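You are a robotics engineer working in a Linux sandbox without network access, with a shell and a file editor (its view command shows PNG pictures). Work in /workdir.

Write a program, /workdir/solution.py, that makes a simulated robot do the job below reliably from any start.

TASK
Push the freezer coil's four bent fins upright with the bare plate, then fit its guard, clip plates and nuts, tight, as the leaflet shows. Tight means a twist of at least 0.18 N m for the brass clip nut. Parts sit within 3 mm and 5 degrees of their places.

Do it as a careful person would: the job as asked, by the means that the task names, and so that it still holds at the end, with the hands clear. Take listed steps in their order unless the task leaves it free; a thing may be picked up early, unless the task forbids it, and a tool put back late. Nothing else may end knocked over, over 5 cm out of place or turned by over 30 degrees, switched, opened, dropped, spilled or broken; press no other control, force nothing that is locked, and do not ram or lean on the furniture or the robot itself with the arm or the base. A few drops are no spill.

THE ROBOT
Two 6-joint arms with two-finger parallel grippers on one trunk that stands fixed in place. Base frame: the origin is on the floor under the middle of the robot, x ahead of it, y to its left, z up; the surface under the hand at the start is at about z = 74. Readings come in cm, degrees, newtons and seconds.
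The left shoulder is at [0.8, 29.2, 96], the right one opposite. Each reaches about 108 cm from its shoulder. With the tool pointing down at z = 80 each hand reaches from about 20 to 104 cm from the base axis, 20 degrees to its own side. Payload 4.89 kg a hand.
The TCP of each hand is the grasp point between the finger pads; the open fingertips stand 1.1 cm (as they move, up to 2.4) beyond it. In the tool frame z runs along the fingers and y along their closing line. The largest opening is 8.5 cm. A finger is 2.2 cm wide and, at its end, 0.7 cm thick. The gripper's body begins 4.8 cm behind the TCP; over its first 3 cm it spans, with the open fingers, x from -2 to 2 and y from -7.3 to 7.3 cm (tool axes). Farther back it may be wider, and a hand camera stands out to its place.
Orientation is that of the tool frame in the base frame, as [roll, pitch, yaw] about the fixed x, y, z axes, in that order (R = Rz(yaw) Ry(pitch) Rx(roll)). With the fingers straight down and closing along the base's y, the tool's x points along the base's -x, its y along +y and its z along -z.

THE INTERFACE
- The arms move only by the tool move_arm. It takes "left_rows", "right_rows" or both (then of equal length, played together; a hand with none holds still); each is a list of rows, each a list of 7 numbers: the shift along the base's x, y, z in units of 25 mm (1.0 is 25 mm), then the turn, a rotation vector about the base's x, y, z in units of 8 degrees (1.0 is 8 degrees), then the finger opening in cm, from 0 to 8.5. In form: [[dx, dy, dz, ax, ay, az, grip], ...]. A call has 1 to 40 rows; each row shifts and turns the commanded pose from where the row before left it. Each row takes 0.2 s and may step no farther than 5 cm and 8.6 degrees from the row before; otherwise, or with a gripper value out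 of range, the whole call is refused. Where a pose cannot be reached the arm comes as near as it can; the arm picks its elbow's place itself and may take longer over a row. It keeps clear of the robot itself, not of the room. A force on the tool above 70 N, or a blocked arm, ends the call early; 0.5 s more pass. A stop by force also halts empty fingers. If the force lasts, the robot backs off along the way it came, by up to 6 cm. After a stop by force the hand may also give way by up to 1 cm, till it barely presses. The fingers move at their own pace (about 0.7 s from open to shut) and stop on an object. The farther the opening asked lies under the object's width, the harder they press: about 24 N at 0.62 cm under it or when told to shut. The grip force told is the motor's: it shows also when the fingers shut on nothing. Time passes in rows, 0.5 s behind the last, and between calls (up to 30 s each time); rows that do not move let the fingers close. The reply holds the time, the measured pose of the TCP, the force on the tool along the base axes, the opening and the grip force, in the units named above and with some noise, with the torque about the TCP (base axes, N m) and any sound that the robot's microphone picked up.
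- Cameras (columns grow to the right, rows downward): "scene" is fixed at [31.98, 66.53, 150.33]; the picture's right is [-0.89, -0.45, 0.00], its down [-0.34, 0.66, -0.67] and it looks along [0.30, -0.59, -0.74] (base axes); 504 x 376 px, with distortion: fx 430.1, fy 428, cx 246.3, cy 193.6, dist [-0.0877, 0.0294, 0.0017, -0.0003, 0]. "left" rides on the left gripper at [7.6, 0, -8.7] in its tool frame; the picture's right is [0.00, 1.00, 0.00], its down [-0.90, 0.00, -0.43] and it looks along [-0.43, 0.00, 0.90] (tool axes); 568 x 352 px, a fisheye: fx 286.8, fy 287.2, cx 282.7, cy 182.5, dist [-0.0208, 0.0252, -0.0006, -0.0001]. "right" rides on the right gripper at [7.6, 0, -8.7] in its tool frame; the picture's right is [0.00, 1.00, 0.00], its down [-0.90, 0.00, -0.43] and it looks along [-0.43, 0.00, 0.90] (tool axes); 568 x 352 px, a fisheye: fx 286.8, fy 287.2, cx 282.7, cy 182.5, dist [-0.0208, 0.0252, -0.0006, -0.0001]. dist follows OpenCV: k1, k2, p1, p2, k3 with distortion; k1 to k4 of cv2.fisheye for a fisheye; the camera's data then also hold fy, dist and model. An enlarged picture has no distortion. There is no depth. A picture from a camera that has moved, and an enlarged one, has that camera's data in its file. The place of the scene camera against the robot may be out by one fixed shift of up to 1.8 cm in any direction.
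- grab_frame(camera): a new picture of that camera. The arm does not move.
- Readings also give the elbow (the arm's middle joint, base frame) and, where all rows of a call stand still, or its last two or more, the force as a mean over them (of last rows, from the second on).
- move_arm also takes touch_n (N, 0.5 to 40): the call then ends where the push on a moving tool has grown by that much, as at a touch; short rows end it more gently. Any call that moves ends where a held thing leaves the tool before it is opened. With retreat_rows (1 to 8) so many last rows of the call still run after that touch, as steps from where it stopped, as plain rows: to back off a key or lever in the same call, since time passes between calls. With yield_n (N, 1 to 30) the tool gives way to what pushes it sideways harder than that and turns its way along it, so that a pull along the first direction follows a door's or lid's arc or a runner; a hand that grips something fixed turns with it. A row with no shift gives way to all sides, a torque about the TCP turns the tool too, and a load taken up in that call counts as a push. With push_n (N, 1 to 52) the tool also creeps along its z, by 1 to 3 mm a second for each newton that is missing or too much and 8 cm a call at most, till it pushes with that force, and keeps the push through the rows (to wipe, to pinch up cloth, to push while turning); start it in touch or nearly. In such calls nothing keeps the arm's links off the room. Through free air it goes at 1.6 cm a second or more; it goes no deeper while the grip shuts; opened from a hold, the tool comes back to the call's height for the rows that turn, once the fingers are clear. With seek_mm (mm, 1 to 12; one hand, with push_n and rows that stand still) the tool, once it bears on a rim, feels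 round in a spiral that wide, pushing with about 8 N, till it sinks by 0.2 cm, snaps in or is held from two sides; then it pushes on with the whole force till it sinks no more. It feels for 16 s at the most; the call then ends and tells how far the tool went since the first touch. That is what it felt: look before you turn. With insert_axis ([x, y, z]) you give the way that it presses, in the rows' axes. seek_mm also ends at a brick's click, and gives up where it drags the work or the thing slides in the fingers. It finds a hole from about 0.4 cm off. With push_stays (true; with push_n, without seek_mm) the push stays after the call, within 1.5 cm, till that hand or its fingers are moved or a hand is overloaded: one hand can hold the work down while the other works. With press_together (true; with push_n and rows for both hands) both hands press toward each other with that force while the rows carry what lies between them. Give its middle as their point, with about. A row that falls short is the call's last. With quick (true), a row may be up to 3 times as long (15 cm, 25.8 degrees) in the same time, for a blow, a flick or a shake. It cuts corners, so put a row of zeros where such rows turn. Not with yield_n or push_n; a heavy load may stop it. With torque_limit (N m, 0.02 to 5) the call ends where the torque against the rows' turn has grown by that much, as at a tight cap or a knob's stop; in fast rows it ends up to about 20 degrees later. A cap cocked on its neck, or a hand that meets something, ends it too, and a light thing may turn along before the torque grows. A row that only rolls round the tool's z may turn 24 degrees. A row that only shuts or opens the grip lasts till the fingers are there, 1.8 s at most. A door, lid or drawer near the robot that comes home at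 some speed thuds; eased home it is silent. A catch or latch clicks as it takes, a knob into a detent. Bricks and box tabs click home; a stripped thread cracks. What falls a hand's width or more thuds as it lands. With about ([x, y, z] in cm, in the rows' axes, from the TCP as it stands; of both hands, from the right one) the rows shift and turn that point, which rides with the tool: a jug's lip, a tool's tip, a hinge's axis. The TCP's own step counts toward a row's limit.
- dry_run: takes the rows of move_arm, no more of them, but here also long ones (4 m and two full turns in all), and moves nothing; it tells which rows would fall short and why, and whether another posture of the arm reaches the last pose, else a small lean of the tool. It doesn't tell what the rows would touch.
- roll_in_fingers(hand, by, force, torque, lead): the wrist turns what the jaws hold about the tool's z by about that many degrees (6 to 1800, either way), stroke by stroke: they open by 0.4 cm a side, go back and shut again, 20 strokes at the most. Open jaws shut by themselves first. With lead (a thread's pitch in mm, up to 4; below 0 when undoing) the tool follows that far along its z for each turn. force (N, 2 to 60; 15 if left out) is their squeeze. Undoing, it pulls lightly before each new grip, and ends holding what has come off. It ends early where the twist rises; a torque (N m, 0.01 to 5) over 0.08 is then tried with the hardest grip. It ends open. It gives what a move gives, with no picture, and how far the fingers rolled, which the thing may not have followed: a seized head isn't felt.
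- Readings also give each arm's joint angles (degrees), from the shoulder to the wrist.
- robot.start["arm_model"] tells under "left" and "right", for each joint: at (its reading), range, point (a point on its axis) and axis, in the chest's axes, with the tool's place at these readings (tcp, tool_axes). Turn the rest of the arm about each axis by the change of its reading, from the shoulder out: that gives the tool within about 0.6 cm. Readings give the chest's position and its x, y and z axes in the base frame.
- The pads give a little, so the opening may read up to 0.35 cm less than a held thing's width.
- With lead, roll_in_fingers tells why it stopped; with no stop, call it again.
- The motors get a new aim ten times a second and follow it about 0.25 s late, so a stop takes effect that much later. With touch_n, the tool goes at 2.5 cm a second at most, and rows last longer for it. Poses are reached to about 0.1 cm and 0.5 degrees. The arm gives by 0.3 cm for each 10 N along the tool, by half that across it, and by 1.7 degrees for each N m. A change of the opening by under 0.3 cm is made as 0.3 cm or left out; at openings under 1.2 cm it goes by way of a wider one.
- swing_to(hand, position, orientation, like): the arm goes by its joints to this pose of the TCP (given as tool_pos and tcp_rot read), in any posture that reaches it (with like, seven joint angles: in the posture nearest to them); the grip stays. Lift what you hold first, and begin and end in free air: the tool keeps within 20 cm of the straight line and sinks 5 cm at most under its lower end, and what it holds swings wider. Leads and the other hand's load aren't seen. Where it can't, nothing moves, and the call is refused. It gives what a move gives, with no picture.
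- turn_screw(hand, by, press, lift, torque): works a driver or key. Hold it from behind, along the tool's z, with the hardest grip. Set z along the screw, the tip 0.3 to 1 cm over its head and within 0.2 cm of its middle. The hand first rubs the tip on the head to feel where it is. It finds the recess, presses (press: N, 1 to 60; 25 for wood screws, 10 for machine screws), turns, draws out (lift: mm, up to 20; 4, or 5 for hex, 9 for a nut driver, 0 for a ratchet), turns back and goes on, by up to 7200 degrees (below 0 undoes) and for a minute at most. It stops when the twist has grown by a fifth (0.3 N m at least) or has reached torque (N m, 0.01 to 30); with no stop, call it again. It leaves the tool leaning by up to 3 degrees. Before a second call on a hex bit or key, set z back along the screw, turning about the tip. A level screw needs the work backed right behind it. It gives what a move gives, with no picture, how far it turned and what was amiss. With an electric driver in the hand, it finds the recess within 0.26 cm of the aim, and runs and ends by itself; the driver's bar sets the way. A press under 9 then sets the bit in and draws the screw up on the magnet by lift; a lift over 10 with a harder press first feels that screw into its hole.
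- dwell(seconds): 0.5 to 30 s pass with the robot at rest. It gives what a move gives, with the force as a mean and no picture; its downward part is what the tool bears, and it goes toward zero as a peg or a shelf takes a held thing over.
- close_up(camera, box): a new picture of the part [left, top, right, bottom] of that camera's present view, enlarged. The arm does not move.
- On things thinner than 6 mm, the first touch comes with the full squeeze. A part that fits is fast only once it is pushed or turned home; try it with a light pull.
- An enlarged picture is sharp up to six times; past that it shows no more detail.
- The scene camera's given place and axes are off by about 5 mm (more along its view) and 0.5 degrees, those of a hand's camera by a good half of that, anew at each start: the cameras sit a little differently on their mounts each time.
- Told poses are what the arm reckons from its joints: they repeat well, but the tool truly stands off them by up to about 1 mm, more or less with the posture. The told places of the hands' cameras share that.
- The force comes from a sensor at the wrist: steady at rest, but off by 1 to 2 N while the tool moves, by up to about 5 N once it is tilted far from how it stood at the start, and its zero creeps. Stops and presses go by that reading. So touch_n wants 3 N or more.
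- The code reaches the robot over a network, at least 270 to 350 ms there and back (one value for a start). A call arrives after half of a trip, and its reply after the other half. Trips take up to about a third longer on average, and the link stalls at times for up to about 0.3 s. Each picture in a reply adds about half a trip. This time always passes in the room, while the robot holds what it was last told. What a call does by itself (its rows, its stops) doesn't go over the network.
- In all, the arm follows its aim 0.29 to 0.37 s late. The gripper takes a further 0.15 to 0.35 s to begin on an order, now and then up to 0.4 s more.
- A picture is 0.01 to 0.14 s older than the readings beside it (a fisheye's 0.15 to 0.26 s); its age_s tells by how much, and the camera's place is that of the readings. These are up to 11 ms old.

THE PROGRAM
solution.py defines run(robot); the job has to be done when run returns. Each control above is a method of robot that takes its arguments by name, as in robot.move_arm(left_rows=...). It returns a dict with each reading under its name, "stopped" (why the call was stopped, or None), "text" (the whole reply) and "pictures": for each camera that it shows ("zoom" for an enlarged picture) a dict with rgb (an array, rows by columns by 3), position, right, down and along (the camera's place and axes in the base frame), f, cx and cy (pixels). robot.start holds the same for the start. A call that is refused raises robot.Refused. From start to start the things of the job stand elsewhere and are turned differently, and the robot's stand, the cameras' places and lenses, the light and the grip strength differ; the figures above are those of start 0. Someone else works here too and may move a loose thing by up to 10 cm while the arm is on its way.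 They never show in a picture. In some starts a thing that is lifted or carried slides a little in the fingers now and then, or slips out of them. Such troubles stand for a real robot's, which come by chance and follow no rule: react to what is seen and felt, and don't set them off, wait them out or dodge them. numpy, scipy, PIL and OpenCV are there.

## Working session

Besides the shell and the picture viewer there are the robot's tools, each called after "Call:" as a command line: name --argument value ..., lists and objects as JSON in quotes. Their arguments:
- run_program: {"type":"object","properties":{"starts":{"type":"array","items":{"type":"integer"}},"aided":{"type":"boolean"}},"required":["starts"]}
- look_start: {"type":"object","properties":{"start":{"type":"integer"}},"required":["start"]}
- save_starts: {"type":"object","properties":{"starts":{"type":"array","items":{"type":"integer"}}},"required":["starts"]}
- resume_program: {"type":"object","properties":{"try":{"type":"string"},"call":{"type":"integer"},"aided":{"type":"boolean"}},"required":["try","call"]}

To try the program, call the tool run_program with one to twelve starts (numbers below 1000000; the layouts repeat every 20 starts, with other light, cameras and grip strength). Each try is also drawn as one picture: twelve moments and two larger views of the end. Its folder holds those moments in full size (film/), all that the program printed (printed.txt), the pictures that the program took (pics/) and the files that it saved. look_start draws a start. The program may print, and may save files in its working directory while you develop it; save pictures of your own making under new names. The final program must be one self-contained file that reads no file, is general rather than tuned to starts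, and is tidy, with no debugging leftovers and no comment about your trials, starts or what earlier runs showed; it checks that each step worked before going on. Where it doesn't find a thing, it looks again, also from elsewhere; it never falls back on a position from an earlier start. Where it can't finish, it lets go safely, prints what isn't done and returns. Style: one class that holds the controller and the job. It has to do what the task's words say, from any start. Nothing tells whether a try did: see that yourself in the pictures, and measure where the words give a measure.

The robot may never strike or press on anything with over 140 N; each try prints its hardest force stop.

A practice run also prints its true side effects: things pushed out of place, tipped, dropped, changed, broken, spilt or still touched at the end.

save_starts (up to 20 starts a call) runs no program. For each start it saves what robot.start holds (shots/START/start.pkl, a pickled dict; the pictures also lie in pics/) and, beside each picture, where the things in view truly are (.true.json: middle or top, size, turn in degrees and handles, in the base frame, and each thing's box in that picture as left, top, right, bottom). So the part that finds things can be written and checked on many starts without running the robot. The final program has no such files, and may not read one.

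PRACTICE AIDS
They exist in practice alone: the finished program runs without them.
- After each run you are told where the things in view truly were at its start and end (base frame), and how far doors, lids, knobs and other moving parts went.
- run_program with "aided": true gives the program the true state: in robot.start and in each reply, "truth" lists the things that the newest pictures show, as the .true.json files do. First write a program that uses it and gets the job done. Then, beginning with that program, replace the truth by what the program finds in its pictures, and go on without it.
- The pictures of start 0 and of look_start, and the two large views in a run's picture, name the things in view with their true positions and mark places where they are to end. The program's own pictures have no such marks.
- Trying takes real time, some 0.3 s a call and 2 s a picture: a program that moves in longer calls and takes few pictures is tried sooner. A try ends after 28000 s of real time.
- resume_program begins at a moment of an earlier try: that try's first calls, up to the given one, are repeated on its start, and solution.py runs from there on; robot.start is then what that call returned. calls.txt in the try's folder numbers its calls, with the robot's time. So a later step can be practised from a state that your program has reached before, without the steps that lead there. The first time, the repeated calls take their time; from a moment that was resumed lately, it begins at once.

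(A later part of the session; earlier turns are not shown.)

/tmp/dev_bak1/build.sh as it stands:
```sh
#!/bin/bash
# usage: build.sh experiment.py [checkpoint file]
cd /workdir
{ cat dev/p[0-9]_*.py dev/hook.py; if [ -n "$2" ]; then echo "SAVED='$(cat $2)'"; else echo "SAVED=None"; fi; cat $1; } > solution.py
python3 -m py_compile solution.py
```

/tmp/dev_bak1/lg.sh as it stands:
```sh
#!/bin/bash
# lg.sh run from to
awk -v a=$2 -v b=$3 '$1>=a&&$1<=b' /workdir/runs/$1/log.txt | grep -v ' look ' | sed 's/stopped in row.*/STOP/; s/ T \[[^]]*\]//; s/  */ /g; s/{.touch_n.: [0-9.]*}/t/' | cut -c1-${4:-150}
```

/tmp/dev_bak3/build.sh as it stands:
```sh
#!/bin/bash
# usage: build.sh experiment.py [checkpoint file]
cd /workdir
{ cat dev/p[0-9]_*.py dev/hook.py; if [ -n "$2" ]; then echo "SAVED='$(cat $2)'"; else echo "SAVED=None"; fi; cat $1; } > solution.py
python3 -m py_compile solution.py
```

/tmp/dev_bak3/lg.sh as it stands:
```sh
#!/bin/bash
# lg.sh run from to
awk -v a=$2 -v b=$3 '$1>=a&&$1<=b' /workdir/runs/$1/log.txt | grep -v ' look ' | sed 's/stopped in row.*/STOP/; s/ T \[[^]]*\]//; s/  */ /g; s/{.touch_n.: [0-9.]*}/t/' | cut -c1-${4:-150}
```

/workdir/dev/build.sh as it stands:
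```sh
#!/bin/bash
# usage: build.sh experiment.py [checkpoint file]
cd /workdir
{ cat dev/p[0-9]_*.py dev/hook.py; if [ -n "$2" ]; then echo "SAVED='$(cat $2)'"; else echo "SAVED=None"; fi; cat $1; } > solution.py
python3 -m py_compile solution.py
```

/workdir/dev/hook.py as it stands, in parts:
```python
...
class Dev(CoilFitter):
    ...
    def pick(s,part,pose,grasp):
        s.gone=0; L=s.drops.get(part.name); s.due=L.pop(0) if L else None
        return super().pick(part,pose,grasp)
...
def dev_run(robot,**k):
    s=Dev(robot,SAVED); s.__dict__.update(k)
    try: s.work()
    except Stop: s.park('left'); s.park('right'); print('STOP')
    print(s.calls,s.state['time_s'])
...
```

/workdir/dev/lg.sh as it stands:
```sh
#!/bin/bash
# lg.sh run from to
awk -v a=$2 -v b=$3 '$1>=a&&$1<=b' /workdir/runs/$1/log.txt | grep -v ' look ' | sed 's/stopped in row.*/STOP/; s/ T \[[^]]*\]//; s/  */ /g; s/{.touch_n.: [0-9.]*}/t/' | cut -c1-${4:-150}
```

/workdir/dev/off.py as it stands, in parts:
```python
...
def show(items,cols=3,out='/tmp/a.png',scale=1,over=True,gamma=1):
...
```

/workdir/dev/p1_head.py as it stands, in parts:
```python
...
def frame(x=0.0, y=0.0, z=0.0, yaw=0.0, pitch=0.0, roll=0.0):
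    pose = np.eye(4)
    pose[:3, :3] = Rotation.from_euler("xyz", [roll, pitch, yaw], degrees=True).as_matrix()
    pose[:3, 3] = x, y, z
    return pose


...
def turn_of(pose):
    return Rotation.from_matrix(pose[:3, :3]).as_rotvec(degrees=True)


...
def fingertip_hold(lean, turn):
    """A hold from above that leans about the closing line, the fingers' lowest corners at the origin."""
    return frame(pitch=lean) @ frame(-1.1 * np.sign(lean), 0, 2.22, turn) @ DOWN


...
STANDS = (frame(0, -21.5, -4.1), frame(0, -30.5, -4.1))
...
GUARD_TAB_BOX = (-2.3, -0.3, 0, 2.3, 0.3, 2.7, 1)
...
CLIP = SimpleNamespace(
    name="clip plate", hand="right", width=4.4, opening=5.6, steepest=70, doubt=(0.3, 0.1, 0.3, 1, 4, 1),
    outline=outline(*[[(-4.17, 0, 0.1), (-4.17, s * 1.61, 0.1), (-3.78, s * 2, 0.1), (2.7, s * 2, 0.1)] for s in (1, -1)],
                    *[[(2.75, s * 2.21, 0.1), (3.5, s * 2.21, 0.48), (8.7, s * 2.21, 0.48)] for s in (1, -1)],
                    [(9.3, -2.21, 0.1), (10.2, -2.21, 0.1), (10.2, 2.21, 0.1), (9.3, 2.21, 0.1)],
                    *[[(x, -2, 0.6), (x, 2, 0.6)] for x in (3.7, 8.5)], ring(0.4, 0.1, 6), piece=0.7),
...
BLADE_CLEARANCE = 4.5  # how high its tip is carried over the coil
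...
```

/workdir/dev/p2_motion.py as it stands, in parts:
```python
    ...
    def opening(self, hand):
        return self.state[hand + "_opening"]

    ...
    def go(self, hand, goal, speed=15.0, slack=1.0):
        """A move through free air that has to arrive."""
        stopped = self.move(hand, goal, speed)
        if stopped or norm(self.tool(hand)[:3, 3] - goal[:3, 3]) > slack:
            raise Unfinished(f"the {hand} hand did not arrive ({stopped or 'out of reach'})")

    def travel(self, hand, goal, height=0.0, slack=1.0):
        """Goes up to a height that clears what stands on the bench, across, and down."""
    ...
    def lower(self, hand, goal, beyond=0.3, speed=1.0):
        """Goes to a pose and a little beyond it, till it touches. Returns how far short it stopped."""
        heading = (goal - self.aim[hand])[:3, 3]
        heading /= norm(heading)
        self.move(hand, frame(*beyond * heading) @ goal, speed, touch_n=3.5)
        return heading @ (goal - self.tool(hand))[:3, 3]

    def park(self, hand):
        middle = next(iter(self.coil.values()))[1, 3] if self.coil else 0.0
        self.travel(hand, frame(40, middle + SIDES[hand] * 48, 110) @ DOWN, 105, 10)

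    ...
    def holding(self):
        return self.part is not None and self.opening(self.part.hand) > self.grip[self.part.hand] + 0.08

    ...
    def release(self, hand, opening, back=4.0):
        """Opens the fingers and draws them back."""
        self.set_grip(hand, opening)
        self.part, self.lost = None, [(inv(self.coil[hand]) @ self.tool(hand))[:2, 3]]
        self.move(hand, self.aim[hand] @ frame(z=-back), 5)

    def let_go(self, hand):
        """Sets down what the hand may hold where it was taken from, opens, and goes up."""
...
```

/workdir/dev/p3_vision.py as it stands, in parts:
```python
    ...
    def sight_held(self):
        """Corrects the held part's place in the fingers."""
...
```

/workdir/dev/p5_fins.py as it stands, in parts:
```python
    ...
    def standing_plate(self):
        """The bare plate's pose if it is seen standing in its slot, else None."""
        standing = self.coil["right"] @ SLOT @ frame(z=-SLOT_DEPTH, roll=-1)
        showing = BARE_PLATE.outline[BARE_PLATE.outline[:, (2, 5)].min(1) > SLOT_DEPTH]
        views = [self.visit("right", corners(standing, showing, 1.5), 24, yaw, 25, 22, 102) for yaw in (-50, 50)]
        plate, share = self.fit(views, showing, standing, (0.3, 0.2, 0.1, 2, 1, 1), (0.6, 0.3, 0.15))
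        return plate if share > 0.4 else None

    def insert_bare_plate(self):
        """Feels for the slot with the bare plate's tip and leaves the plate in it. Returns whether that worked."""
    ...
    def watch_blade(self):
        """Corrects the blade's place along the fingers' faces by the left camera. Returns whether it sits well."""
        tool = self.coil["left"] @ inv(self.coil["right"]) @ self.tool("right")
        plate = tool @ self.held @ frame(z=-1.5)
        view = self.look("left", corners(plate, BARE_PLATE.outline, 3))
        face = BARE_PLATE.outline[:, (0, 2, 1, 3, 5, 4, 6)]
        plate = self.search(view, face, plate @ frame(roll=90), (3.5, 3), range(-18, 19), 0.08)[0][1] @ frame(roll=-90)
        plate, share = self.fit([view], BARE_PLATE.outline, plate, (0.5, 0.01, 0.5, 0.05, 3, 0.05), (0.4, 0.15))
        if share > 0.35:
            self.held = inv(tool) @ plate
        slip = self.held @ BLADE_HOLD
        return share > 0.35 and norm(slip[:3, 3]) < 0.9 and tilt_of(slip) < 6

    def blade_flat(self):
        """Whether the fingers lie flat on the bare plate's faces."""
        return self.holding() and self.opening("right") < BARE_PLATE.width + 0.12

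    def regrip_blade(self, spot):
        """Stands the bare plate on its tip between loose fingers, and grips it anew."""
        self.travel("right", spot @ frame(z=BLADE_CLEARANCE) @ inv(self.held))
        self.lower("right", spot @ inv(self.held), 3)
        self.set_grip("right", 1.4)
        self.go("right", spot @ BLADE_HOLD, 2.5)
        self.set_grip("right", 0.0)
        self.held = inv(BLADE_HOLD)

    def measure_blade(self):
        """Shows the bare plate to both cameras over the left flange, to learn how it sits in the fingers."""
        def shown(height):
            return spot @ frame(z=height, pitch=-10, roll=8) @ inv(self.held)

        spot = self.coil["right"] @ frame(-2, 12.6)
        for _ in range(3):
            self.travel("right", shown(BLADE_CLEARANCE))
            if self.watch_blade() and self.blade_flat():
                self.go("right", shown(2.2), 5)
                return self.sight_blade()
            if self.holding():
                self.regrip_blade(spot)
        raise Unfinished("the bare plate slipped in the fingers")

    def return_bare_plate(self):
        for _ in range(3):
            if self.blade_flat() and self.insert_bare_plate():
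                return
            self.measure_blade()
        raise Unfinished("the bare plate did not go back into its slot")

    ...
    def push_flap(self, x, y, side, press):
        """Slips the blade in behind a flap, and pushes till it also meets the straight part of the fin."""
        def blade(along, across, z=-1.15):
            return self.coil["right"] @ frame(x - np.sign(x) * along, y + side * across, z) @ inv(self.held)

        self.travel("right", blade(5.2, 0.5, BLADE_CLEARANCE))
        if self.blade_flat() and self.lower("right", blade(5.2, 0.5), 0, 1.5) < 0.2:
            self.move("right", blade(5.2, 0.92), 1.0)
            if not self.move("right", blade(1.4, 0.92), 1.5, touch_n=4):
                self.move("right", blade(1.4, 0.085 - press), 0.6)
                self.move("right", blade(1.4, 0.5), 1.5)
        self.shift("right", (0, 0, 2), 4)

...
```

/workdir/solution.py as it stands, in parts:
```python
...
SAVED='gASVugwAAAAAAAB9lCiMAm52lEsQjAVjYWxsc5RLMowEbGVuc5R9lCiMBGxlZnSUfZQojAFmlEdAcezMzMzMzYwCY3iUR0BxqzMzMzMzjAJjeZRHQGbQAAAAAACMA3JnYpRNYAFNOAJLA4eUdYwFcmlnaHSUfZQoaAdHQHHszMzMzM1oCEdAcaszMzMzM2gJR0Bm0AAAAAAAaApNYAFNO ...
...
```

```bash
cd /workdir && python3 - <<'E'
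def sub(f,a,b,n=1):
    s=open(f).read(); assert s.count(a)==n,(f,a,s.count(a)); open(f,'w').write(s.replace(a,b))
f='dev/p5_fins.py'
s=open(f).read()
a=s.index('    def blade_flat'); b=s.index('    def regrip_blade')
open(f,'w').write(s[:a]+s[b:])
sub(f,'share > 0.35','share > 0.4',2)
sub(f,'if self.watch_blade() and self.blade_flat():','if self.watch_blade() and self.holding():')
sub(f,'if self.blade_flat() and self.insert_bare_plate():','if self.insert_bare_plate():')
sub(f,'''        self.travel("right", blade(5.2, 0.5, BLADE_CLEARANCE))
        if self.blade_flat() and self.lower''','''        opening = self.opening("right")
        self.travel("right", blade(5.2, 0.5, BLADE_CLEARANCE))
        slid = abs(self.opening("right") - opening) > 0.1
        if not slid and self.lower''')
E
cat > /tmp/e.py <<'E'
def run(robot): dev_run(robot,last=3,slides={2:(1.0,5)},drops={'bare plate':[42,0.001+1e6,25,1e6,52]})
E
dev/build.sh /tmp/e.py runs/018_start87/ck_2.txt; dev/lg.sh 019_start87 432 456 130
```

```text
432 912s watch [0.77 0.64 0.39 0.35 0.23] [ 0.05 -0.65 10.95] [ 2. 0.46 -0.2 ]
433 912s . move r [39.34 31.23 97.44] [ 170.5 10.5 -171.6] F [-0.2, 0.4, -0.7] op 0.2 21.7 
434 915s . move r [37.21 -4.56 97.42] [ 178. 0.4 -171.6] F [0.1, 0.5, -0.5] op 0.2 21.8 
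435 918s fit FINS [56] share 1.00 at [45.04 20.57 81.87] yaw 8.85 step [ 0. -0.03 0.02] [0.01 0.01 0.01] 
435 918s fit FLAP [56] share 1.00 at [39.88 24.83 81.87] yaw 8.85 step [-0. 0. -0.] [0. 0. 0.] 
435 918s fit FLAP [56] share 1.00 at [49.09 22.18 81.87] yaw 8.85 step [-0. -0.04 0. ] [-0. -0. -0.] 
435 918s fit FLAP [56] share 1.00 at [42.14 18.09 81.87] yaw 8.85 step [ 0. -0.01 0. ] [-0. 0. 0.] 
435 918s fit FLAP [56] share 1.00 at [49.32 16.19 81.87] yaw 8.85 step [ 0. 0.01 -0. ] [ 0. -0. -0.] 
436 918s . move r [ 38.07 -10.18 97.44] [ 178.2 0.7 -171.5] F [-0.5, 0.8, -0.5] op 0.2 21.7 
437 921s . move r [ 38.06 -10.14 93.98] [ 178.2 0.7 -171.5] F [0.1, 0.4, -0.8] op 0.2 21.4 
438 922s . move r t [ 38.07 -10.16 90.95] [ 178.2 0.7 -171.5] F [-0.2, 0.1, 0.2] op 0.2 21.7 
439 925s fit HOLDER [57] share 0.93 at [ 38.28 -11.24 78.47] yaw 8.67 step [ 0.04 0.02 -0.02] [ 0. 0. -0.02] 
440 925s . move r t [ 38.07 -10.13 89.4 ] [ 178.2 0.7 -171.5] F [0.2, -0.1, 0.6] op 0.2 22.2 STOP
441 929s . move r [ 38.03 -10.25 89.91] [ 178.2 0.7 -171.5] F [-0.8, 0.6, -0.9] op 0.2 21.6 
442 930s . move r [ 38.21 -11.01 89.86] [ 178.2 0.7 -171.5] F [-0.9, 0.4, -0.1] op 0.2 21.9 
443 932s . move r t [ 38.24 -11.02 88.66] [ 178.2 0.7 -171.5] F [-1.3, 0.4, 0.6] op 0.2 21.9 
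444 935s . move r t [ 38.25 -10.99 85.89] [ 178.2 0.7 -171.5] F [-0.3, -0.1, 0.4] op 0.2 21.9 STOP
445 938s . move r [ 38.25 -10.99 85.89] [ 178.2 0.7 -171.5] F [-0.4, 0.2, 0.3] op 2.0 0.0 
446 940s . move r [ 38.18 -11.33 94.91] [ 178.2 0.7 -171.5] F [0.2, 0.3, -1.0] op 2.0 0.0 
447 944s . move l [ 40.02 68.7 113.5 ] [-179.6 -0.1 179.9] F [0.6, 0.2, -0.3] op 8.53 0.1 
448 948s . move l [ 40. 68.65 109.97] [-179.6 -0.1 179.8] F [0.8, 0.4, -0.2] op 8.53 0.0 
449 950s . move r [ 38.24 -11.3 102. ] [ 178.2 0.7 -171.5] F [-0.2, 0.0, -0.2] op 2.0 0.1 
450 952s . move r [ 32.98 -6.31 102. ] [179.8 25.5 138.6] F [-0.7, -1.0, -1.2] op 2.0 0.0 
451 956s . move r [32.95 -6.27 95.73] [179.8 25.4 138.6] F [-1.4, -0.4, -0.1] op 2.0 0.0 
453 958s . move r [ 32.96 -6.27 102.03] [179.8 25.4 138.6] F [-0.6, -0.2, -1.6] op 2.0 0.0 
454 960s . move r [ 34.57 -16.9 102. ] [-179.8 25.4 -121.2] F [-0.2, 0.9, 0.4] op 2.0 0.1 
455 964s . move r [ 34.63 -16.89 95.76] [-179.8 25.4 -121.2] F [-0.8, 0.2, 0.6] op 2.0 0.1 
456 966s fit ? [58, 59] share 0.50 at [ 38.3 -11.3 74.87] yaw 9.36 step [ 0.05 -0.04 -0.07] [-1.05 -0.16 0.67] 
456 966s CHECKPOINT 3
```

Call:
resume_program --try "018_start87" --call 50

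```text
start 87: the program ran to its end; ended at 974 s after 332 calls; force stops 0; side effects: none; picture: runs/020_start87/film.png
truly, at the start (base frame, cm): wire guard middle [43.3, 54.4, 76.2], turned 7.0 degrees; padded clip plate middle [51.3, -0.1, 78.0], turned 9.0 degrees; padded clip plate middle [52.6, -9.0, 78.0], turned 9.0 degrees; brass clip nut middle [33.9, -7.1, 75.7], turned 84.0 degrees; brass clip nut middle [28.0, 4.3, 75.3], turned 102.0 degrees; second bent freezer fin middle [49.0, 22.6, 80.7], turned to 22.0 degrees (shut 0.0, open 33.0); standing bare plate middle [38.3, -10.9, 82.1], turned 99.0 degrees; freezer coil leaflet middle [73.2, 20.9, 87.3], turned -78.0 degrees; first bent freezer fin middle [39.9, 24.6, 80.7], turned to 22.0 degrees (shut 0.0, open 33.0); freezer coil middle [45.0, 20.7, 78.9], turned -81.0 degrees; fourth bent freezer fin middle [49.4, 16.0, 80.7], turned to 22.0 degrees (shut 0.0, open 33.0); third bent freezer fin middle [42.1, 18.5, 80.7], turned to 22.0 degrees (shut 0.0, open 33.0); green kit board middle [42.6, 20.3, 76.2], turned -81.0 degrees; folded work shirt middle [54.1, -36.0, 76.9], turned -80.0 degrees; short return bend middle [49.7, 75.7, 76.7], turned -81.0 degrees; short return bend middle [55.2, 76.5, 76.7], turned -81.0 degrees
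truly, at the end (base frame, cm): wire guard middle [43.3, 54.4, 76.2], turned 7.0 degrees; padded clip plate middle [51.3, -0.1, 78.0], turned 9.0 degrees; padded clip plate middle [52.6, -9.0, 78.0], turned 9.0 degrees; brass clip nut middle [33.9, -7.1, 75.7], turned 84.0 degrees; brass clip nut middle [28.0, 4.3, 75.3], turned 102.0 degrees; short return bend middle [49.7, 75.7, 76.7], turned -81.0 degrees; folded work shirt middle [54.1, -36.0, 76.9], turned -80.0 degrees; short return bend middle [48.6, 83.2, 76.7], turned -81.0 degrees; short return bend middle [55.2, 76.5, 76.7], turned -81.0 degrees; folded work shirt middle [55.7, -35.3, 74.9], turned -83.0 degrees; short return bend middle [54.0, 84.1, 76.7], turned -81.0 degrees; tall crossover bend middle [60.0, 81.1, 77.6], turned -81.0 degrees; collared gas stub middle [65.9, 79.0, 77.4], turned 99.0 degrees; necked liquid stub middle [65.0, 84.9, 77.1], turned 99.0 degrees
truly, parts that move: second bent freezer fin turns from 0 (shut) to 33 (open) degrees: 22 at the start, -0.1 to 22 on the way, 0.4 at the end; first bent freezer fin turns from 0 (shut) to 33 (open) degrees: 22 at the start, -0.5 to 22 on the way, -0.5 at the end; fourth bent freezer fin turns from 0 (shut) to 33 (open) degrees: 22 at the start, -0.2 to 22 on the way, -0.2 at the end; third bent freezer fin turns from 0 (shut) to 33 (open) degrees: 22 at the start, 13.6 to 22 on the way, 13.6 at the end
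Mishap: injected drop of bare plate.
Mishap: a part slipped out of the fingers.
Mishap: injected drop of bare plate.
Mishap: the fingers met something on their way to the bare plate.
Mishap: the fingers missed the bare plate.
Mishap: the fingers met something on their way to the bare plate.
Mishap: the fingers missed the bare plate.
Mishap: the fingers met something on their way to the bare plate.
Mishap: the fingers missed the bare plate.
Not done: straightening the fins and putting the bare plate back; fitting the guard; fitting the left clip plate; fitting the right clip plate; tightening the left nut; tightening the right nut.
382 973.8
```

```bash
cd /workdir && grep -E "MISHAP|CHECKP|watch|INJECTED|locate|LOCATE|take|fit \?" runs/020_start87/log.txt | cut -c1-190
```

```text
58 117s fit ? [17, 18] share 0.44 at [ 38.26 -11.27  74.92] yaw 8.38 step [ 0.02 -0.   -0.02] [-0.27  0.26 -0.31] 
71 155s INJECTED bare plate [-5.85  0.45 15.27]
72 157s MISHAP injected drop of bare plate
84 185s fit ? [19, 20] share 0.20 at [ 38.28 -11.27  74.73] yaw 8.91 step [ 0.04 -0.   -0.21] [-1.11 -0.46  0.22] 
92 206s locate bare plate [(0.46, [-4.9, -0.6, 4.1], 32), (0.43, [10.1, 0.9, -0.1], 17), (0.36, [8.8, 14.7, -0.2], 95), (0.35, [8.8, 14.7, -0.2], 95), (0.33, [-19.5, -6.6, -8.3], 89)]
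92 206s LOCATE bare plate [21, 22, 23] [39.14, 20.18, 78.88] 0 6s
99 231s locate bare plate [(0.81, [3.1, -30.5, -4.0], 90), (0.8, [3.1, -30.5, -4.0], 90), (0.72, [3.1, -21.5, -4.0], 90), (0.35, [-13.1, -17.0, 3.6], 87), (0.29, [-16.4, -24.2, -5.1], 90)]
99 231s LOCATE bare plate [24, 25, 26] [41.02, -6.29, 78.93] 2 6s
106 257s locate bare plate [(0.79, [3.1, -21.5, -3.9], 90), (0.64, [-4.9, -0.5, 4.4], 27), (0.63, [2.4, -21.5, -3.9], 89), (0.38, [-16.2, -14.9, -5.1], 88), (0.35, [-19.4, -21.7, -7.9], 90)]
106 257s LOCATE bare plate [27, 28, 29] [43.25, 12.26, 78.89] 2 5s
119 293s watch True [-0.13 -0.53 10.95] [ 0.42 -0.   -0.36]
132 323s watch True [-0.13 -0.6  10.96] [ 1.58  0.02 -0.35]
141 341s INJECTED slide 1.0 5
148 355s watch True [-0.47 -0.62 11.42] [ 1.75 -2.2  -0.38]
161 385s watch False [-0.25 -1.18 12.12] [ 4.58 -1.01 -0.27]
170 405s watch True [-0.18 -0.38 10.82] [ 0.02 -0.39  0.01]
183 436s watch True [-0.11 -0.66 11.06] [1.77 0.05 0.03]
191 451s watch True [-0.13 -0.59 11.01] [ 1.6  -0.06  0.03]
202 478s MISHAP a part slipped out of the fingers
214 507s fit ? [44, 45] share 0.16 at [ 38.26 -11.24  74.85] yaw 8.48 step [ 0.02  0.03 -0.09] [-1.06  0.29 -0.22] 
222 528s locate bare plate [(0.65, [3.3, 3.4, 4.4], 27), (0.34, [20.2, 10.4, -7.8], 88), (0.29, [-11.0, -14.4, 1.0], 90), (0.26, [12.1, -1.2, -5.3], 94), (0.25, [11.9, -4.2, -5.3], 92)]
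222 528s LOCATE bare plate [46, 47, 48] [47.44, 22.63, 78.87] 1 8s
222 528s take bare plate cost 0.5 hold [-0.   -1.64  8.15] [ 19.61 -19.61  88.44] place [-11.5 -30.5  -7. ]
233 561s INJECTED bare plate [ -5.82 -18.6    9.27]
234 564s MISHAP injected drop of bare plate
245 589s fit ? [51, 52] share 0.18 at [ 38.25 -11.2   74.92] yaw 8.65 step [ 0.01  0.07 -0.02] [-1.34 -0.   -0.04] 
252 608s locate bare plate [(0.86, [-3.9, -7.7, -0.0], 90), (0.85, [-3.9, -7.7, -0.0], 90), (0.84, [-3.9, -7.7, -0.0], 90), (0.82, [3.0, -30.5, -3.9], 90), (0.79, [3.0, -21.5, -3.9], 90)]
252 608s LOCATE bare plate [53, 54, 55] [42.06, 1.36, 78.91] 3 7s
252 608s take bare plate cost 4.2 hold [-0.   -2.15  6.97] [ 42.89 -42.89  82.39] place [-11.5 -30.5  -7. ]
258 631s MISHAP the fingers met something on their way to the bare plate
267 654s fit ? [57, 58] share 0.16 at [ 38.16 -11.2   74.92] yaw 8.38 step [-0.08  0.08 -0.02] [-0.97  0.7  -0.32] 
274 673s locate bare plate [(0.88, [-3.9, -7.7, -0.0], 91), (0.87, [-3.9, -7.7, -0.0], 91), (0.86, [-3.9, -7.7, -0.0], 91), (0.81, [3.0, -30.5, -3.9], 90), (0.75, [3.1, -21.5, -3.9], 90)]
274 673s LOCATE bare plate [59, 60, 61] [42.06, 1.36, 78.91] 3 6s
274 673s take bare plate cost 5.0 hold [-0.   -2.15  6.97] [ 42.89  42.89 -82.39] place [-11.5 -30.5  -7. ]
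281 695s MISHAP the fingers missed the bare plate
292 719s fit ? [63, 64] share 0.15 at [ 38.18 -11.22  74.86] yaw 8.63 step [-0.05  0.06 -0.08] [-1.33  0.18 -0.06] 
299 738s locate bare plate [(0.81, [-3.9, -7.7, -0.0], 91), (0.8, [3.0, -21.5, -4.0], 90), (0.53, [2.4, -21.5, -4.0], 89), (0.48, [-4.0, -7.7, -0.5], 85), (0.45, [-16.7, 9.1, 3.7], 131)]
299 738s LOCATE bare plate [65, 66, 67] [42.22, 12.58, 78.89] 2 7s
299 738s take bare plate cost 5.5 hold [-0.   -2.15  6.97] [ 42.89 -42.89  82.39] place [-11.5 -30.5  -7. ]
305 761s MISHAP the fingers met something on their way to the bare plate
314 784s fit ? [69, 70] share 0.17 at [ 38.35 -11.26  74.8 ] yaw 8.82 step [ 0.11 -0.   -0.14] [-1.24 -0.21  0.13] 
321 803s locate bare plate [(0.8, [3.0, -21.5, -3.9], 90), (0.77, [-3.9, -7.7, -0.0], 91), (0.68, [-3.9, -7.7, 0.0], 91), (0.66, [-3.9, -7.8, 0.0], 93), (0.56, [2.6, -21.5, -3.9], 89)]
321 803s LOCATE bare plate [71, 72, 73] [42.22, 12.58, 78.89] 2 7s
321 803s take bare plate cost 6.6 hold [-0.   -2.15  6.97] [ 42.89  42.89 -82.39] place [-11.5 -30.5  -7. ]
328 825s MISHAP the fingers missed the bare plate
339 849s fit ? [75, 76] share 0.15 at [ 38.26 -11.24  74.85] yaw 8.44 step [ 0.02  0.03 -0.09] [-1.35  0.37 -0.25] 
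346 868s locate bare plate [(0.8, [-3.9, -7.7, -0.0], 91), (0.56, [2.6, -21.5, -3.9], 90), (0.55, [2.7, -21.5, -3.9], 89), (0.34, [-16.5, 9.1, 4.0], 132), (0.33, [-15.3, -7.7, -3.4], 90)]
346 868s LOCATE bare plate [77, 78, 79] [42.26, 12.74, 78.89] 2 7s
346 868s take bare plate cost 7.0 hold [-0.   -2.15  6.97] [ 42.89 -42.89  82.39] place [-11.5 -30.5  -7. ]
352 891s MISHAP the fingers met something on their way to the bare plate
361 914s fit ? [81, 82] share 0.16 at [ 38.25 -11.24  74.84] yaw 8.65 step [ 0.02  0.03 -0.1 ] [-1.1   0.38 -0.04] 
370 936s locate bare plate [(0.8, [-3.9, -7.7, -0.1], 91), (0.77, [3.1, -21.5, -3.9], 90), (0.56, [2.3, -21.5, -3.9], 89), (0.53, [2.6, -21.5, -3.9], 89), (0.32, [-19.2, -19.8, -7.5], 89)]
370 936s LOCATE bare plate [83, 84, 85] [42.26, 12.74, 78.89] 2 7s
370 936s take bare plate cost 8.2 hold [-0.   -2.15  6.97] [ 42.89  42.89 -82.39] place [-11.5 -30.5  -7. ]
377 959s MISHAP the fingers missed the bare plate
```

View /workdir/runs/020_start87/film.png

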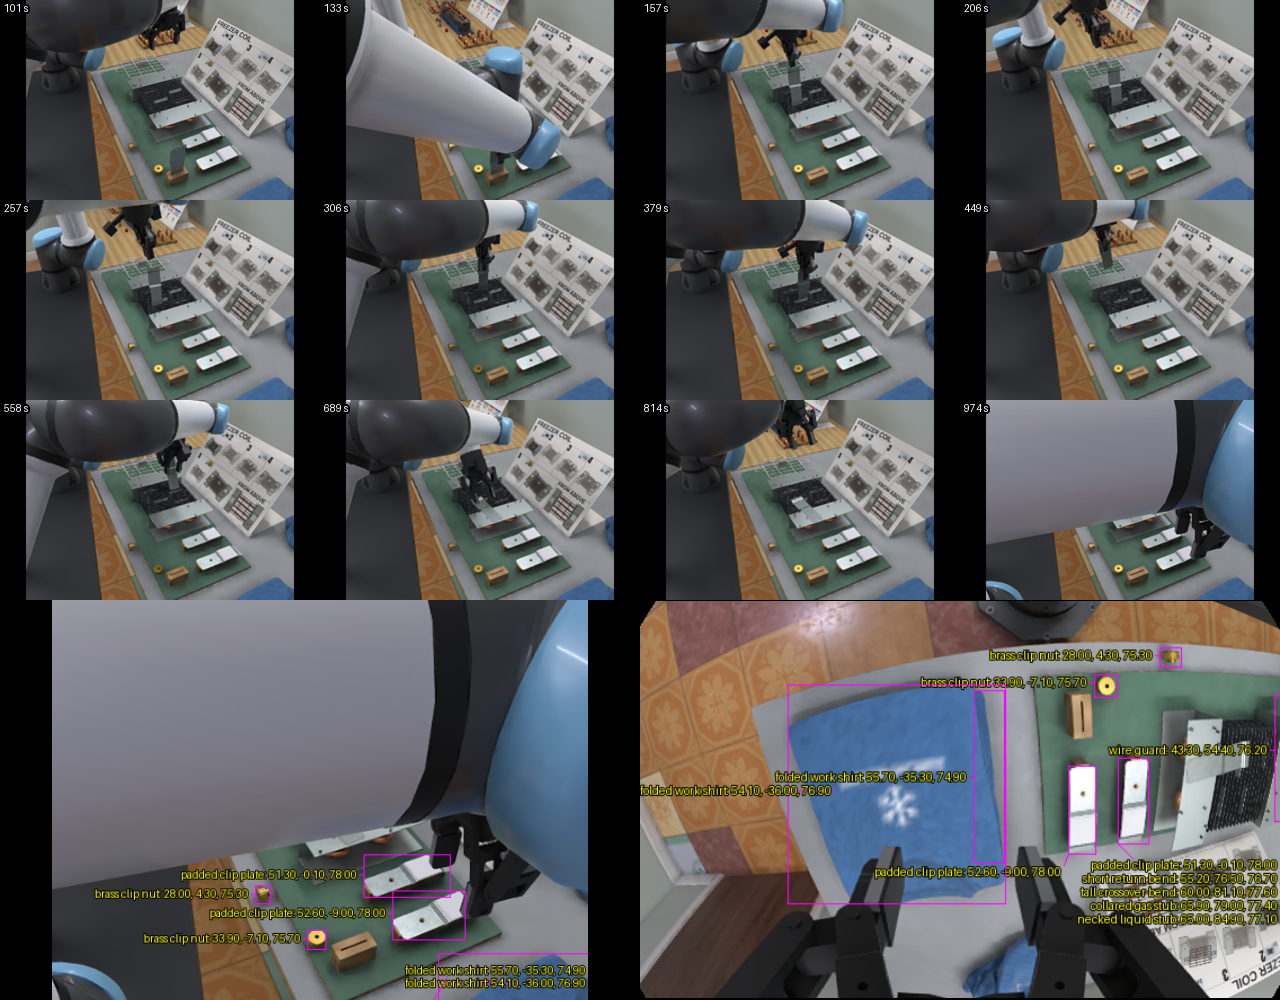

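```bash
cd /workdir && dev/lg.sh 020_start87 191 203 130; dev/lg.sh 020_start87 222 234 150;  dev/lg.sh 020_start87 252 259 150; dev/lg.sh 020_start87 277 282 150; cat > /tmp/s.py <<'E'
exec(open('/workdir/dev/off.py').read())
d='020_start87'
show([(d,18),(d,23),(d,29),(d,48),(d,55),(d,56)],3,scale=0.6)
E
timeout 100 python3 /tmp/s.py
```

```text
191 451s search 42 [(0.49, [41.2, 32.7], 137)]
191 451s fit BARE_PLATE [42] share 0.82 at [41.21 32.75 86.41] yaw 9.92 step [0.03 0. 0.04] [-0.02 -0.11 -0.01] 
191 451s watch True [-0.13 -0.59 11.01] [ 1.6 -0.06 0.03]
192 451s . move r [39.35 31.27 94.78] [ 170.5 10.2 -171.6] F [-0.4, 0.4, 0.4] op 0.2 22.2 
194 454s . move r [39.33 31.24 97.39] [ 170.5 10.2 -171.6] F [-0.8, 0.8, -0.4] op 0.2 21.7 
195 456s . move r [43.65 22.22 97.41] [ 178.5 -0.1 -171.3] F [-0.4, 0.3, -0.7] op 0.2 21.4 
196 458s . move r t [43.69 22.28 91.64] [ 178.5 -0.1 -171.3] F [-0.1, 0.4, 0.0] op 0.2 21.2 
197 463s . move r [43.67 22.62 91.73] [ 178.5 -0.1 -171.3] F [0.2, 0.2, -0.2] op 0.2 21.7 
198 465s . move r t [47.37 23.19 91.66] [ 178.5 -0.1 -171.3] F [-0.6, 0.5, -0.1] op 0.2 21.6 
199 469s . move r [47.61 22.21 91.74] [ 177.7 -0.2 -171.3] F [-1.2, 4.9, -1.3] op 0.15 21.6 
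200 473s . move r [47.42 22.66 91.73] [ 179.1 0.1 -171.4] F [0.5, -0.3, -0.3] op 0.15 21.6 
201 475s . move r [47.4 22.66 93.73] [ 179.1 0.1 -171.4] F [-0.4, -0.5, -1.1] op 0.15 21.8 
202 477s . move r [47.44 22.67 97.11] [ 179.1 0.2 -171.4] F [-1.6, 0.0, -0.6] op 0.0 22.2 STOP
202 478s MISHAP a part slipped out of the fingers
203 478s . move r [47.44 22.67 97.11] [ 179.1 0.2 -171.4] F [-1.8, -0.1, -0.5] op 1.4 0.1 
222 528s locate bare plate [(0.65, [3.3, 3.4, 4.4], 27), (0.34, [20.2, 10.4, -7.8], 88), (0.29, [-11.0, -14.4, 1.0], 90), (0.26, [12.1, -1.2, -5.3], 9
222 528s LOCATE bare plate [46, 47, 48] [47.44, 22.63, 78.87] 1 8s
222 528s take bare plate cost 0.5 hold [-0. -1.64 8.15] [ 19.61 -19.61 88.44] place [-11.5 -30.5 -7. ]
223 528s . move r [ 48.01 23.66 106.17] [179.7 -1.8 -81.9] F [-0.5, 0.0, -0.4] op 1.4 0.0 
224 541s . move r [47.88 23.66 93.92] [179.7 -1.8 -81.9] F [-0.5, -0.2, 0.6] op 1.4 0.0 
225 543s fit BARE_PLATE [49] share 0.90 at [48.17 21.25 80.03] yaw 8.56 step [-0. 0.07 0.12] [ 1.56 -0.27 0.29] 
226 543s . move r [47.88 23.65 93.93] [179.7 -1.8 -81.9] F [-0.7, -0.2, 0.7] op 5.6 0.1 
227 546s . move r [47.89 23.33 91.1 ] [179.8 -0.6 -81.3] F [0.2, -0.1, 0.5] op 5.6 0.0 
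228 548s . move r t [47.88 23.33 88.08] [179.8 -0.6 -81.3] F [-0.7, 0.2, -0.5] op 5.6 0.1 
229 551s . move r [47.88 23.33 88.1 ] [179.8 -0.6 -81.4] F [-0.7, 0.2, -0.4] op 4.0 23.8 
230 553s . move r [47.88 23.32 90.6 ] [179.8 -0.6 -81.4] F [0.0, -0.2, -1.5] op 4.0 23.8 
231 556s fit BARE_PLATE [50] share 0.67 at [48.27 20.86 82.56] yaw 8.46 step [ 0.04 -0.37 -0.15] [-5.19 -0.23 -0.08] 
232 556s . move r [47.89 23.32 91.2 ] [179.8 -0.6 -81.4] F [-0.8, 0.3, -1.3] op 4.0 24.6 
233 558s . move r [42.06 1.38 91.18] [179.8 18.1 -81.2] F [0.1, 0.3, -0.4] op 5.32 0.0 
233 561s INJECTED bare plate [ -5.82 -18.6 9.27]
234 561s . move r [42.06 1.38 91.18] [179.8 18.1 -81.2] F [0.0, 0.3, -0.3] op 3.51 0.0 
234 564s MISHAP injected drop of bare plate
252 608s locate bare plate [(0.86, [-3.9, -7.7, -0.0], 90), (0.85, [-3.9, -7.7, -0.0], 90), (0.84, [-3.9, -7.7, -0.0], 90), (0.82, [3.0, -30.5, -3.9],
252 608s LOCATE bare plate [53, 54, 55] [42.06, 1.36, 78.91] 3 7s
252 608s take bare plate cost 4.2 hold [-0. -2.15 6.97] [ 42.89 -42.89 82.39] place [-11.5 -30.5 -7. ]
253 608s . move r [ 41.44 15.71 106.14] [179.2 -35.4 -73.7] F [-1.5, -0.5, -2.0] op 4.91 0.0 
254 621s . move r [41.52 15.64 89.05] [179.2 -35.4 -73.8] F [-1.0, -0.9, -0.3] op 4.91 0.0 
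255 624s fit BARE_PLATE [56] share 0.71 at [44.19 5.55 82.14] yaw 147.83 step [-0.04 -0.05 0.03] [ 0.04 0.14 -0.05] 
256 624s . move r [41.52 15.64 89.06] [179.2 -35.4 -73.4] F [-1.2, -0.7, -0.9] op 5.6 0.1 
257 627s . move r [41.9 13.95 86.71] [179.2 -35.4 -73.4] F [-1.7, -0.4, -1.1] op 5.6 0.1 
258 628s . move r t [42.21 12.57 84.6 ] [179.1 -35.4 -73.4] F [-1.1, 0.3, 0.2] op 5.6 0.5 STOP
258 631s MISHAP the fingers met something on their way to the bare plate
259 631s . move r [41.7 14.25 91.04] [179.2 -35.4 -73.4] F [-1.3, -1.0, -2.1] op 5.6 0.1 
277 687s fit BARE_PLATE [62] share 0.71 at [44.22 5.69 82.22] yaw -166.03 step [ 0.02 -0.08 0.16] [ 0.38 0.02 -0.42] 
278 687s . move r [41.79 14.04 86.78] [179.9 35.6 105.6] F [-1.7, -0.6, -1.2] op 5.6 0.0 
279 689s . move r t [42.22 12.59 84.58] [180. 35.6 105.7] F [-1.8, 0.2, -0.6] op 5.6 0.4 STOP
280 691s . move r [42.22 12.59 84.68] [179.9 35.6 105.6] F [-1.4, -0.2, -1.8] op 5.6 0.0 
281 693s . move r [42.22 12.59 84.68] [179.9 35.6 105.6] F [-1.3, -0.6, -1.3] op 3.51 0.1 
281 695s MISHAP the fingers missed the bare plate
282 695s . move r [42.22 12.59 84.68] [179.9 35.6 105.6] F [-1.1, -0.5, -1.3] op 4.91 0.0 
```

View /tmp/a.png

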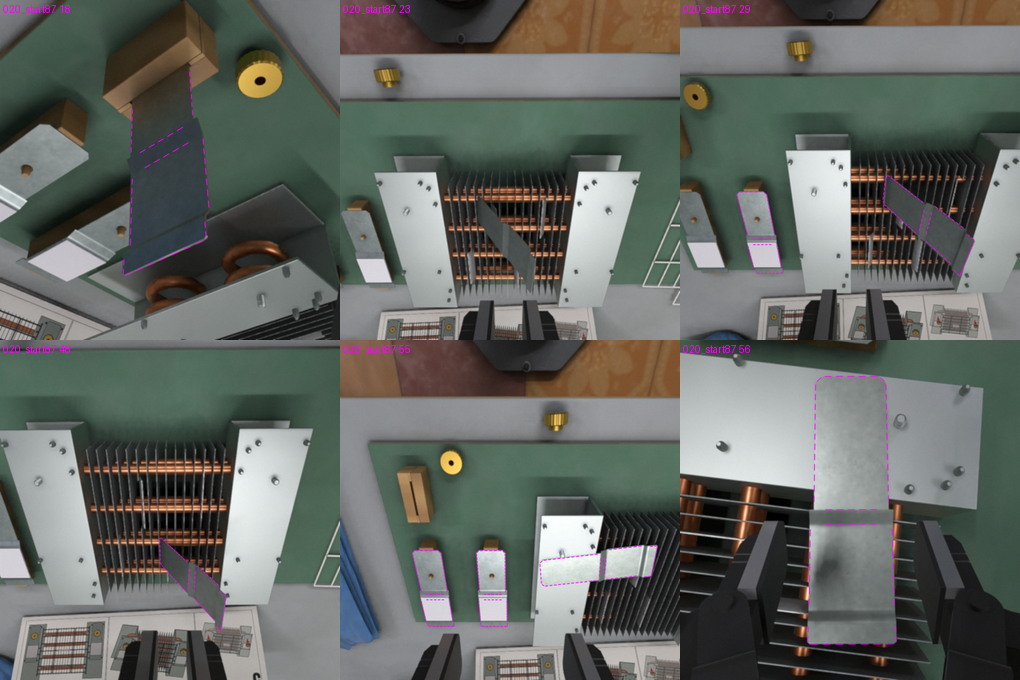

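```bash
cd /workdir && cat > /tmp/e.py <<'E'
def run(robot):
    s=Dev(robot,SAVED); s.park('left'); s.boxes.add(GUARD_TAB_BOX)
    coil=s.coil['right']
    for k in (0,1):
      try:
        clip=coil@STANDS[k]
        for i in range(7):
            hold=frame(3.35,0,-1.3)@fingertip_hold(0,0)
            s.travel('right',clip@hold@frame(z=-7),90)
            s.pick(CLIP,clip,clip@hold); s.sight_held(); h0=s.held
            out=[]
            for x,y,z,yaw,sp in ((3,-26,-0.6,90,8),(3,-26,4.7,90,8),(3,-8,4.7,90,15),(-3,12,5,0,15),(3.35,STANDS[k][1,3],5,0,15)):
                s.go('right',coil@frame(x,y,z,yaw)@frame(-3.35)@inv(s.held),sp)
            s.sight_held(); d=inv(h0)@s.held
            print(k,i,d[:3,3],turn_of(d),s.state['time_s'])
            s.go('right',clip@frame(z=1)@inv(s.held),8); s.lower('right',clip@inv(s.held)); s.release('right',5.6,5)
      except Unfinished as e:
        print(k,i,e,s.state['time_s']); s.let_go('right')
E
dev/build.sh /tmp/e.py runs/018_start71/ck_4.txt; dev/lg.sh 014_start27 60 80 130; dev/lg.sh 016_start76 106 113 130
```

```text
60 119s . move r [ 38.32 -10.37 102.11] [-178.6 -0.3 -171.6] F [-0.6, -0.1, 0.1] op 8.53 0.0 
61 123s . move r [ 38.16 -10.49 92.99] [-178.6 -0.3 -171.6] F [-0.2, 0.4, 0.1] op 8.53 0.1 
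62 125s . move r [ 38.16 -10.49 93. ] [-178.6 -0.3 -171.6] F [-0.5, 0.3, 0.4] op 1.97 0.0 
63 128s . move r t [ 38.16 -10.59 86. ] [-178.6 -0.3 -171.6] F [-0.4, 0.4, 0.4] op 1.97 0.1 
64 132s . move r [ 38.16 -10.62 85.98] [-178.9 -0.3 -171.5] F [-0.3, -0.3, 0.4] op 0.23 19.4 
65 134s . move r [ 38.19 -10.57 90.44] [-179. -0.3 -171.6] F [-0.3, 1.1, -0.8] op 0.41 21.1 
66 137s . move r [ 38.16 -10.65 95.46] [-178.6 -0.3 -171.6] F [-0.4, 0.1, -0.9] op 0.32 20.5 
67 139s . move l [ 40.01 68.67 113.49] [-179.8 0. -180. ] F [0.3, 0.0, 0.3] op 8.53 0.1 
68 141s . move l [ 39.97 47.57 113.47] [180. 33.1 98.8] F [0.2, 1.6, 0.9] op 8.53 0.0 
69 146s . move r [42.09 33.29 95.59] [-179.6 -0.1 -171.6] F [-0.5, -1.0, 3.2] op 0.32 21.1 
70 150s . move r [42.09 33.29 95.59] [-179.6 -0.1 -171.6] F [-0.2, -1.1, 3.0] op 0.32 20.6 
71 152s blade 0.015519718639552593 [0. 0.02] 1.0 [ 0. -0.32 0.01] [-0. -0.7 11.09] [ 2.46 0. -0. ]
72 152s fit BARE_PLATE [20] share 0.36 at [42.17 32.52 84.38] yaw 8.55 step [-0.03 0. -0.1 ] [-0. 0.93 -0. ] 
73 152s . move r [44.83 25.57 95.44] [ 176.6 0.6 -171.4] F [-2.2, 4.0, -0.6] op 0.52 22.5 
74 155s . move r [44.97 25.38 94.04] [ 177.2 1.4 -171.6] F [-1.9, 4.8, 2.2] op 0.64 24.2 
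75 156s . move r t [44.95 25.45 93.98] [ 176.6 1.6 -171.5] F [-1.3, 6.0, -1.1] op 0.61 24.0 STOP
76 158s . move r [45.06 25.25 97.46] [ 178.6 1.3 -171.4] F [-0.2, 0.1, -0.7] op 0.32 20.6 
77 160s . move r [41.97 33.17 97.5 ] [ 177.4 0.9 -171.5] F [-0.6, -0.1, -0.2] op 0.32 20.2 
78 162s . move r [41.97 33.15 95.83] [ 177.4 0.9 -171.5] F [-0.3, 0.4, 3.6] op 0.32 20.2 
79 163s blade 0.03034908603876829 [-0.02 0.01] -1.0 [ 0. -0.34 0. ] [ 0.03 -1.04 11.17] [3.6 0.93 0.01]
80 163s fit BARE_PLATE [22] share 0.29 at [42.12 32.63 84.29] yaw 8.65 step [-0.09 -0. -0.31] [0. 0.68 0. ] 
106 214s . move l [ 43.07 31.77 105.1 ] [179.9 0.7 105.3] F [0.7, -0.6, 0.0] op 8.52 0.0 
107 219s . move l [43.13 31.79 83.86] [179.8 0.7 105.3] F [0.2, -0.9, -0.3] op 8.52 0.1 
108 222s . move l [43.12 31.78 83.87] [179.9 0.7 105.3] F [0.3, -0.8, -0.1] op 2.45 0.0 
109 225s . move l [42.99 31.67 80.96] [179.9 0.7 105.3] F [1.0, -0.8, -0.1] op 2.45 0.1 
110 226s . move l t [42.98 31.67 77.92] [179.9 0.7 105.3] F [1.3, -0.4, 0.2] op 2.45 0.0 
111 229s . move l [42.98 31.67 77.92] [179.9 0.7 105.3] F [1.0, -1.1, -0.1] op 0.41 25.6 
112 232s . move l [42.99 31.66 80.41] [179.9 0.7 105.3] F [0.4, -1.0, -0.6] op 0.0 20.7 STOP
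112 234s U a part was missed or slipped out of the fingers
```

Call:
resume_program --try "018_start71" --call 214

```text
start 71: the program ran to its end; ended at 1033 s after 238 calls; force stops 0; side effects: none; picture: runs/021_start71/film.png
truly, at the start (base frame, cm): wire guard middle [51.3, 26.4, 76.2], turned -9.0 degrees; padded clip plate middle [49.5, -21.9, 78.0], turned -9.0 degrees; padded clip plate middle [48.1, -30.8, 78.0], turned -9.0 degrees; brass clip nut middle [48.1, -35.5, 75.7], turned 117.0 degrees; brass clip nut middle [33.3, 3.0, 75.7], turned -36.0 degrees; second bent freezer fin middle [54.2, 0.4, 80.7], turned to 22.0 degrees (shut 0.0, open 33.0); first bent freezer fin middle [46.1, 5.1, 80.7], turned to 22.0 degrees (shut 0.0, open 33.0); third bent freezer fin middle [46.3, -1.4, 80.7], turned to 22.0 degrees (shut 0.0, open 33.0); fourth bent freezer fin middle [52.5, -6.0, 80.7], turned to 22.0 degrees (shut 0.0, open 33.0); freezer coil middle [49.8, -0.2, 78.9], turned -99.0 degrees; standing bare plate middle [33.8, -28.3, 82.1], turned 81.0 degrees; freezer coil leaflet middle [77.6, -1.1, 87.3], turned -101.0 degrees; green kit board middle [47.3, 0.1, 76.2], turned -99.0 degrees; folded work shirt middle [41.4, -57.0, 76.9], turned -98.0 degrees; folded work shirt middle [43.2, -56.8, 74.9], turned -100.0 degrees; blue work shirt middle [86.5, -47.5, 77.5], its own corners (two of the hem, then the upper outer ends) [[91.6, -34.2, 74.2], [87.1, -56.0, 74.1], [92.7, -49.3, 74.2], [87.0, -38.7, 77.9]], the middle of its top edge [91.8, -44.8, 76.6], 15% lying open
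truly, at the end (base frame, cm): wire guard middle [49.8, -0.2, 83.2], turned -99.0 degrees; padded clip plate middle [49.4, -22.0, 78.0], turned -9.0 degrees; padded clip plate middle [48.0, -30.9, 78.0], turned -9.0 degrees; brass clip nut middle [48.1, -35.5, 75.7], turned 117.0 degrees; brass clip nut middle [33.3, 3.0, 75.7], turned -36.0 degrees; standing bare plate middle [33.7, -28.3, 82.1], turned 82.0 degrees; fourth bent freezer fin middle [52.5, -5.7, 80.7], turned to 0.1 degrees (shut 0.0, open 33.0); folded work shirt middle [43.2, -56.8, 74.9], turned -100.0 degrees; folded work shirt middle [41.4, -57.0, 76.9], turned -98.0 degrees; third bent freezer fin middle [46.3, -1.7, 80.7], turned to -0.2 degrees (shut 0.0, open 33.0); green kit board middle [47.3, 0.1, 76.2], turned -99.0 degrees; freezer coil middle [49.8, -0.2, 78.9], turned -99.0 degrees; second bent freezer fin middle [54.1, 0.1, 80.7], turned to 0.7 degrees (shut 0.0, open 33.0); first bent freezer fin middle [46.1, 5.4, 80.7], turned to -0.3 degrees (shut 0.0, open 33.0); freezer coil leaflet middle [77.6, -1.1, 87.3], turned -101.0 degrees; blue work shirt middle [86.5, -47.5, 77.5], its own corners (two of the hem, then the upper outer ends) [[91.6, -34.2, 74.2], [87.1, -56.0, 74.1], [92.7, -49.3, 74.2], [87.0, -38.7, 77.9]], the middle of its top edge [91.8, -44.8, 76.6], 15% lying open
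truly, parts that move: second bent freezer fin turns from 0 (shut) to 33 (open) degrees: 22 at the start, 0.7 to 22 on the way, 0.7 at the end; first bent freezer fin turns from 0 (shut) to 33 (open) degrees: 22 at the start, -0.3 to 22 on the way, -0.3 at the end; third bent freezer fin turns from 0 (shut) to 33 (open) degrees: 22 at the start, -0.2 to 22 on the way, -0.2 at the end; fourth bent freezer fin turns from 0 (shut) to 33 (open) degrees: 22 at the start, 0.1 to 22 on the way, 0.1 at the end
0 0 [-0.01 -0.03 -0.25] [0.1  3.82 0.5 ] 482.4
0 1 [-0.02 -0.02 -0.21] [0.17 2.77 0.18] 523.8
0 2 [-0.02  0.    0.  ] [-0.01  0.05  0.1 ] 565.3
0 3 [ 0.03  0.01 -0.03] [0.14 0.06 0.23] 607.0
0 4 [ 0.01 -0.01 -0.03] [ 0.   -0.07  0.12] 647.1
0 5 [ 0.01 -0.01 -0.01] [ 0.28 -0.07  0.19] 688.5
0 6 [-0.    0.01 -0.1 ] [0.19 2.03 0.3 ] 729.6
1 0 [-0.03  0.    0.03] [0.17 0.1  0.12] 772.1
1 1 [ 0.03  0.01 -0.  ] [0.17 0.08 0.03] 814.1
1 2 [ 0.02  0.04 -0.01] [ 0.29 -0.11  0.16] 856.2
1 3 [-0.02  0.02 -0.01] [0.24 0.14 0.1 ] 898.2
1 4 [ 0.02 -0.01 -0.11] [0.03 2.18 0.02] 938.5
1 5 [ 0.03 -0.03 -0.  ] [-0.03 -0.13  0.13] 980.0
1 6 [ 0.01 -0.02  0.03] [ 0.03 -0.01  0.02] 1022.1
```

```bash
cd /workdir && for d in runs/01[4-9]_*; do echo -n "$d "; grep -E "fit (\?|BARE_PLATE) \[[0-9]+, [0-9]+\]" $d/log.txt | grep -o "\[[0-9]*, [0-9]*\] share [0-9.]*" | tr '\n' ' ' | cut -c1-100; echo; done | grep share
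```

```text
runs/018_start71 [17, 18] share 0.68 [32, 33] share 0.53 [98, 99] share 0.68 
runs/018_start87 [17, 18] share 0.47 [26, 27] share 0.14 
runs/019_start87 [17, 18] share 0.46 [35, 36] share 0.52 [58, 59] share 0.50 
```

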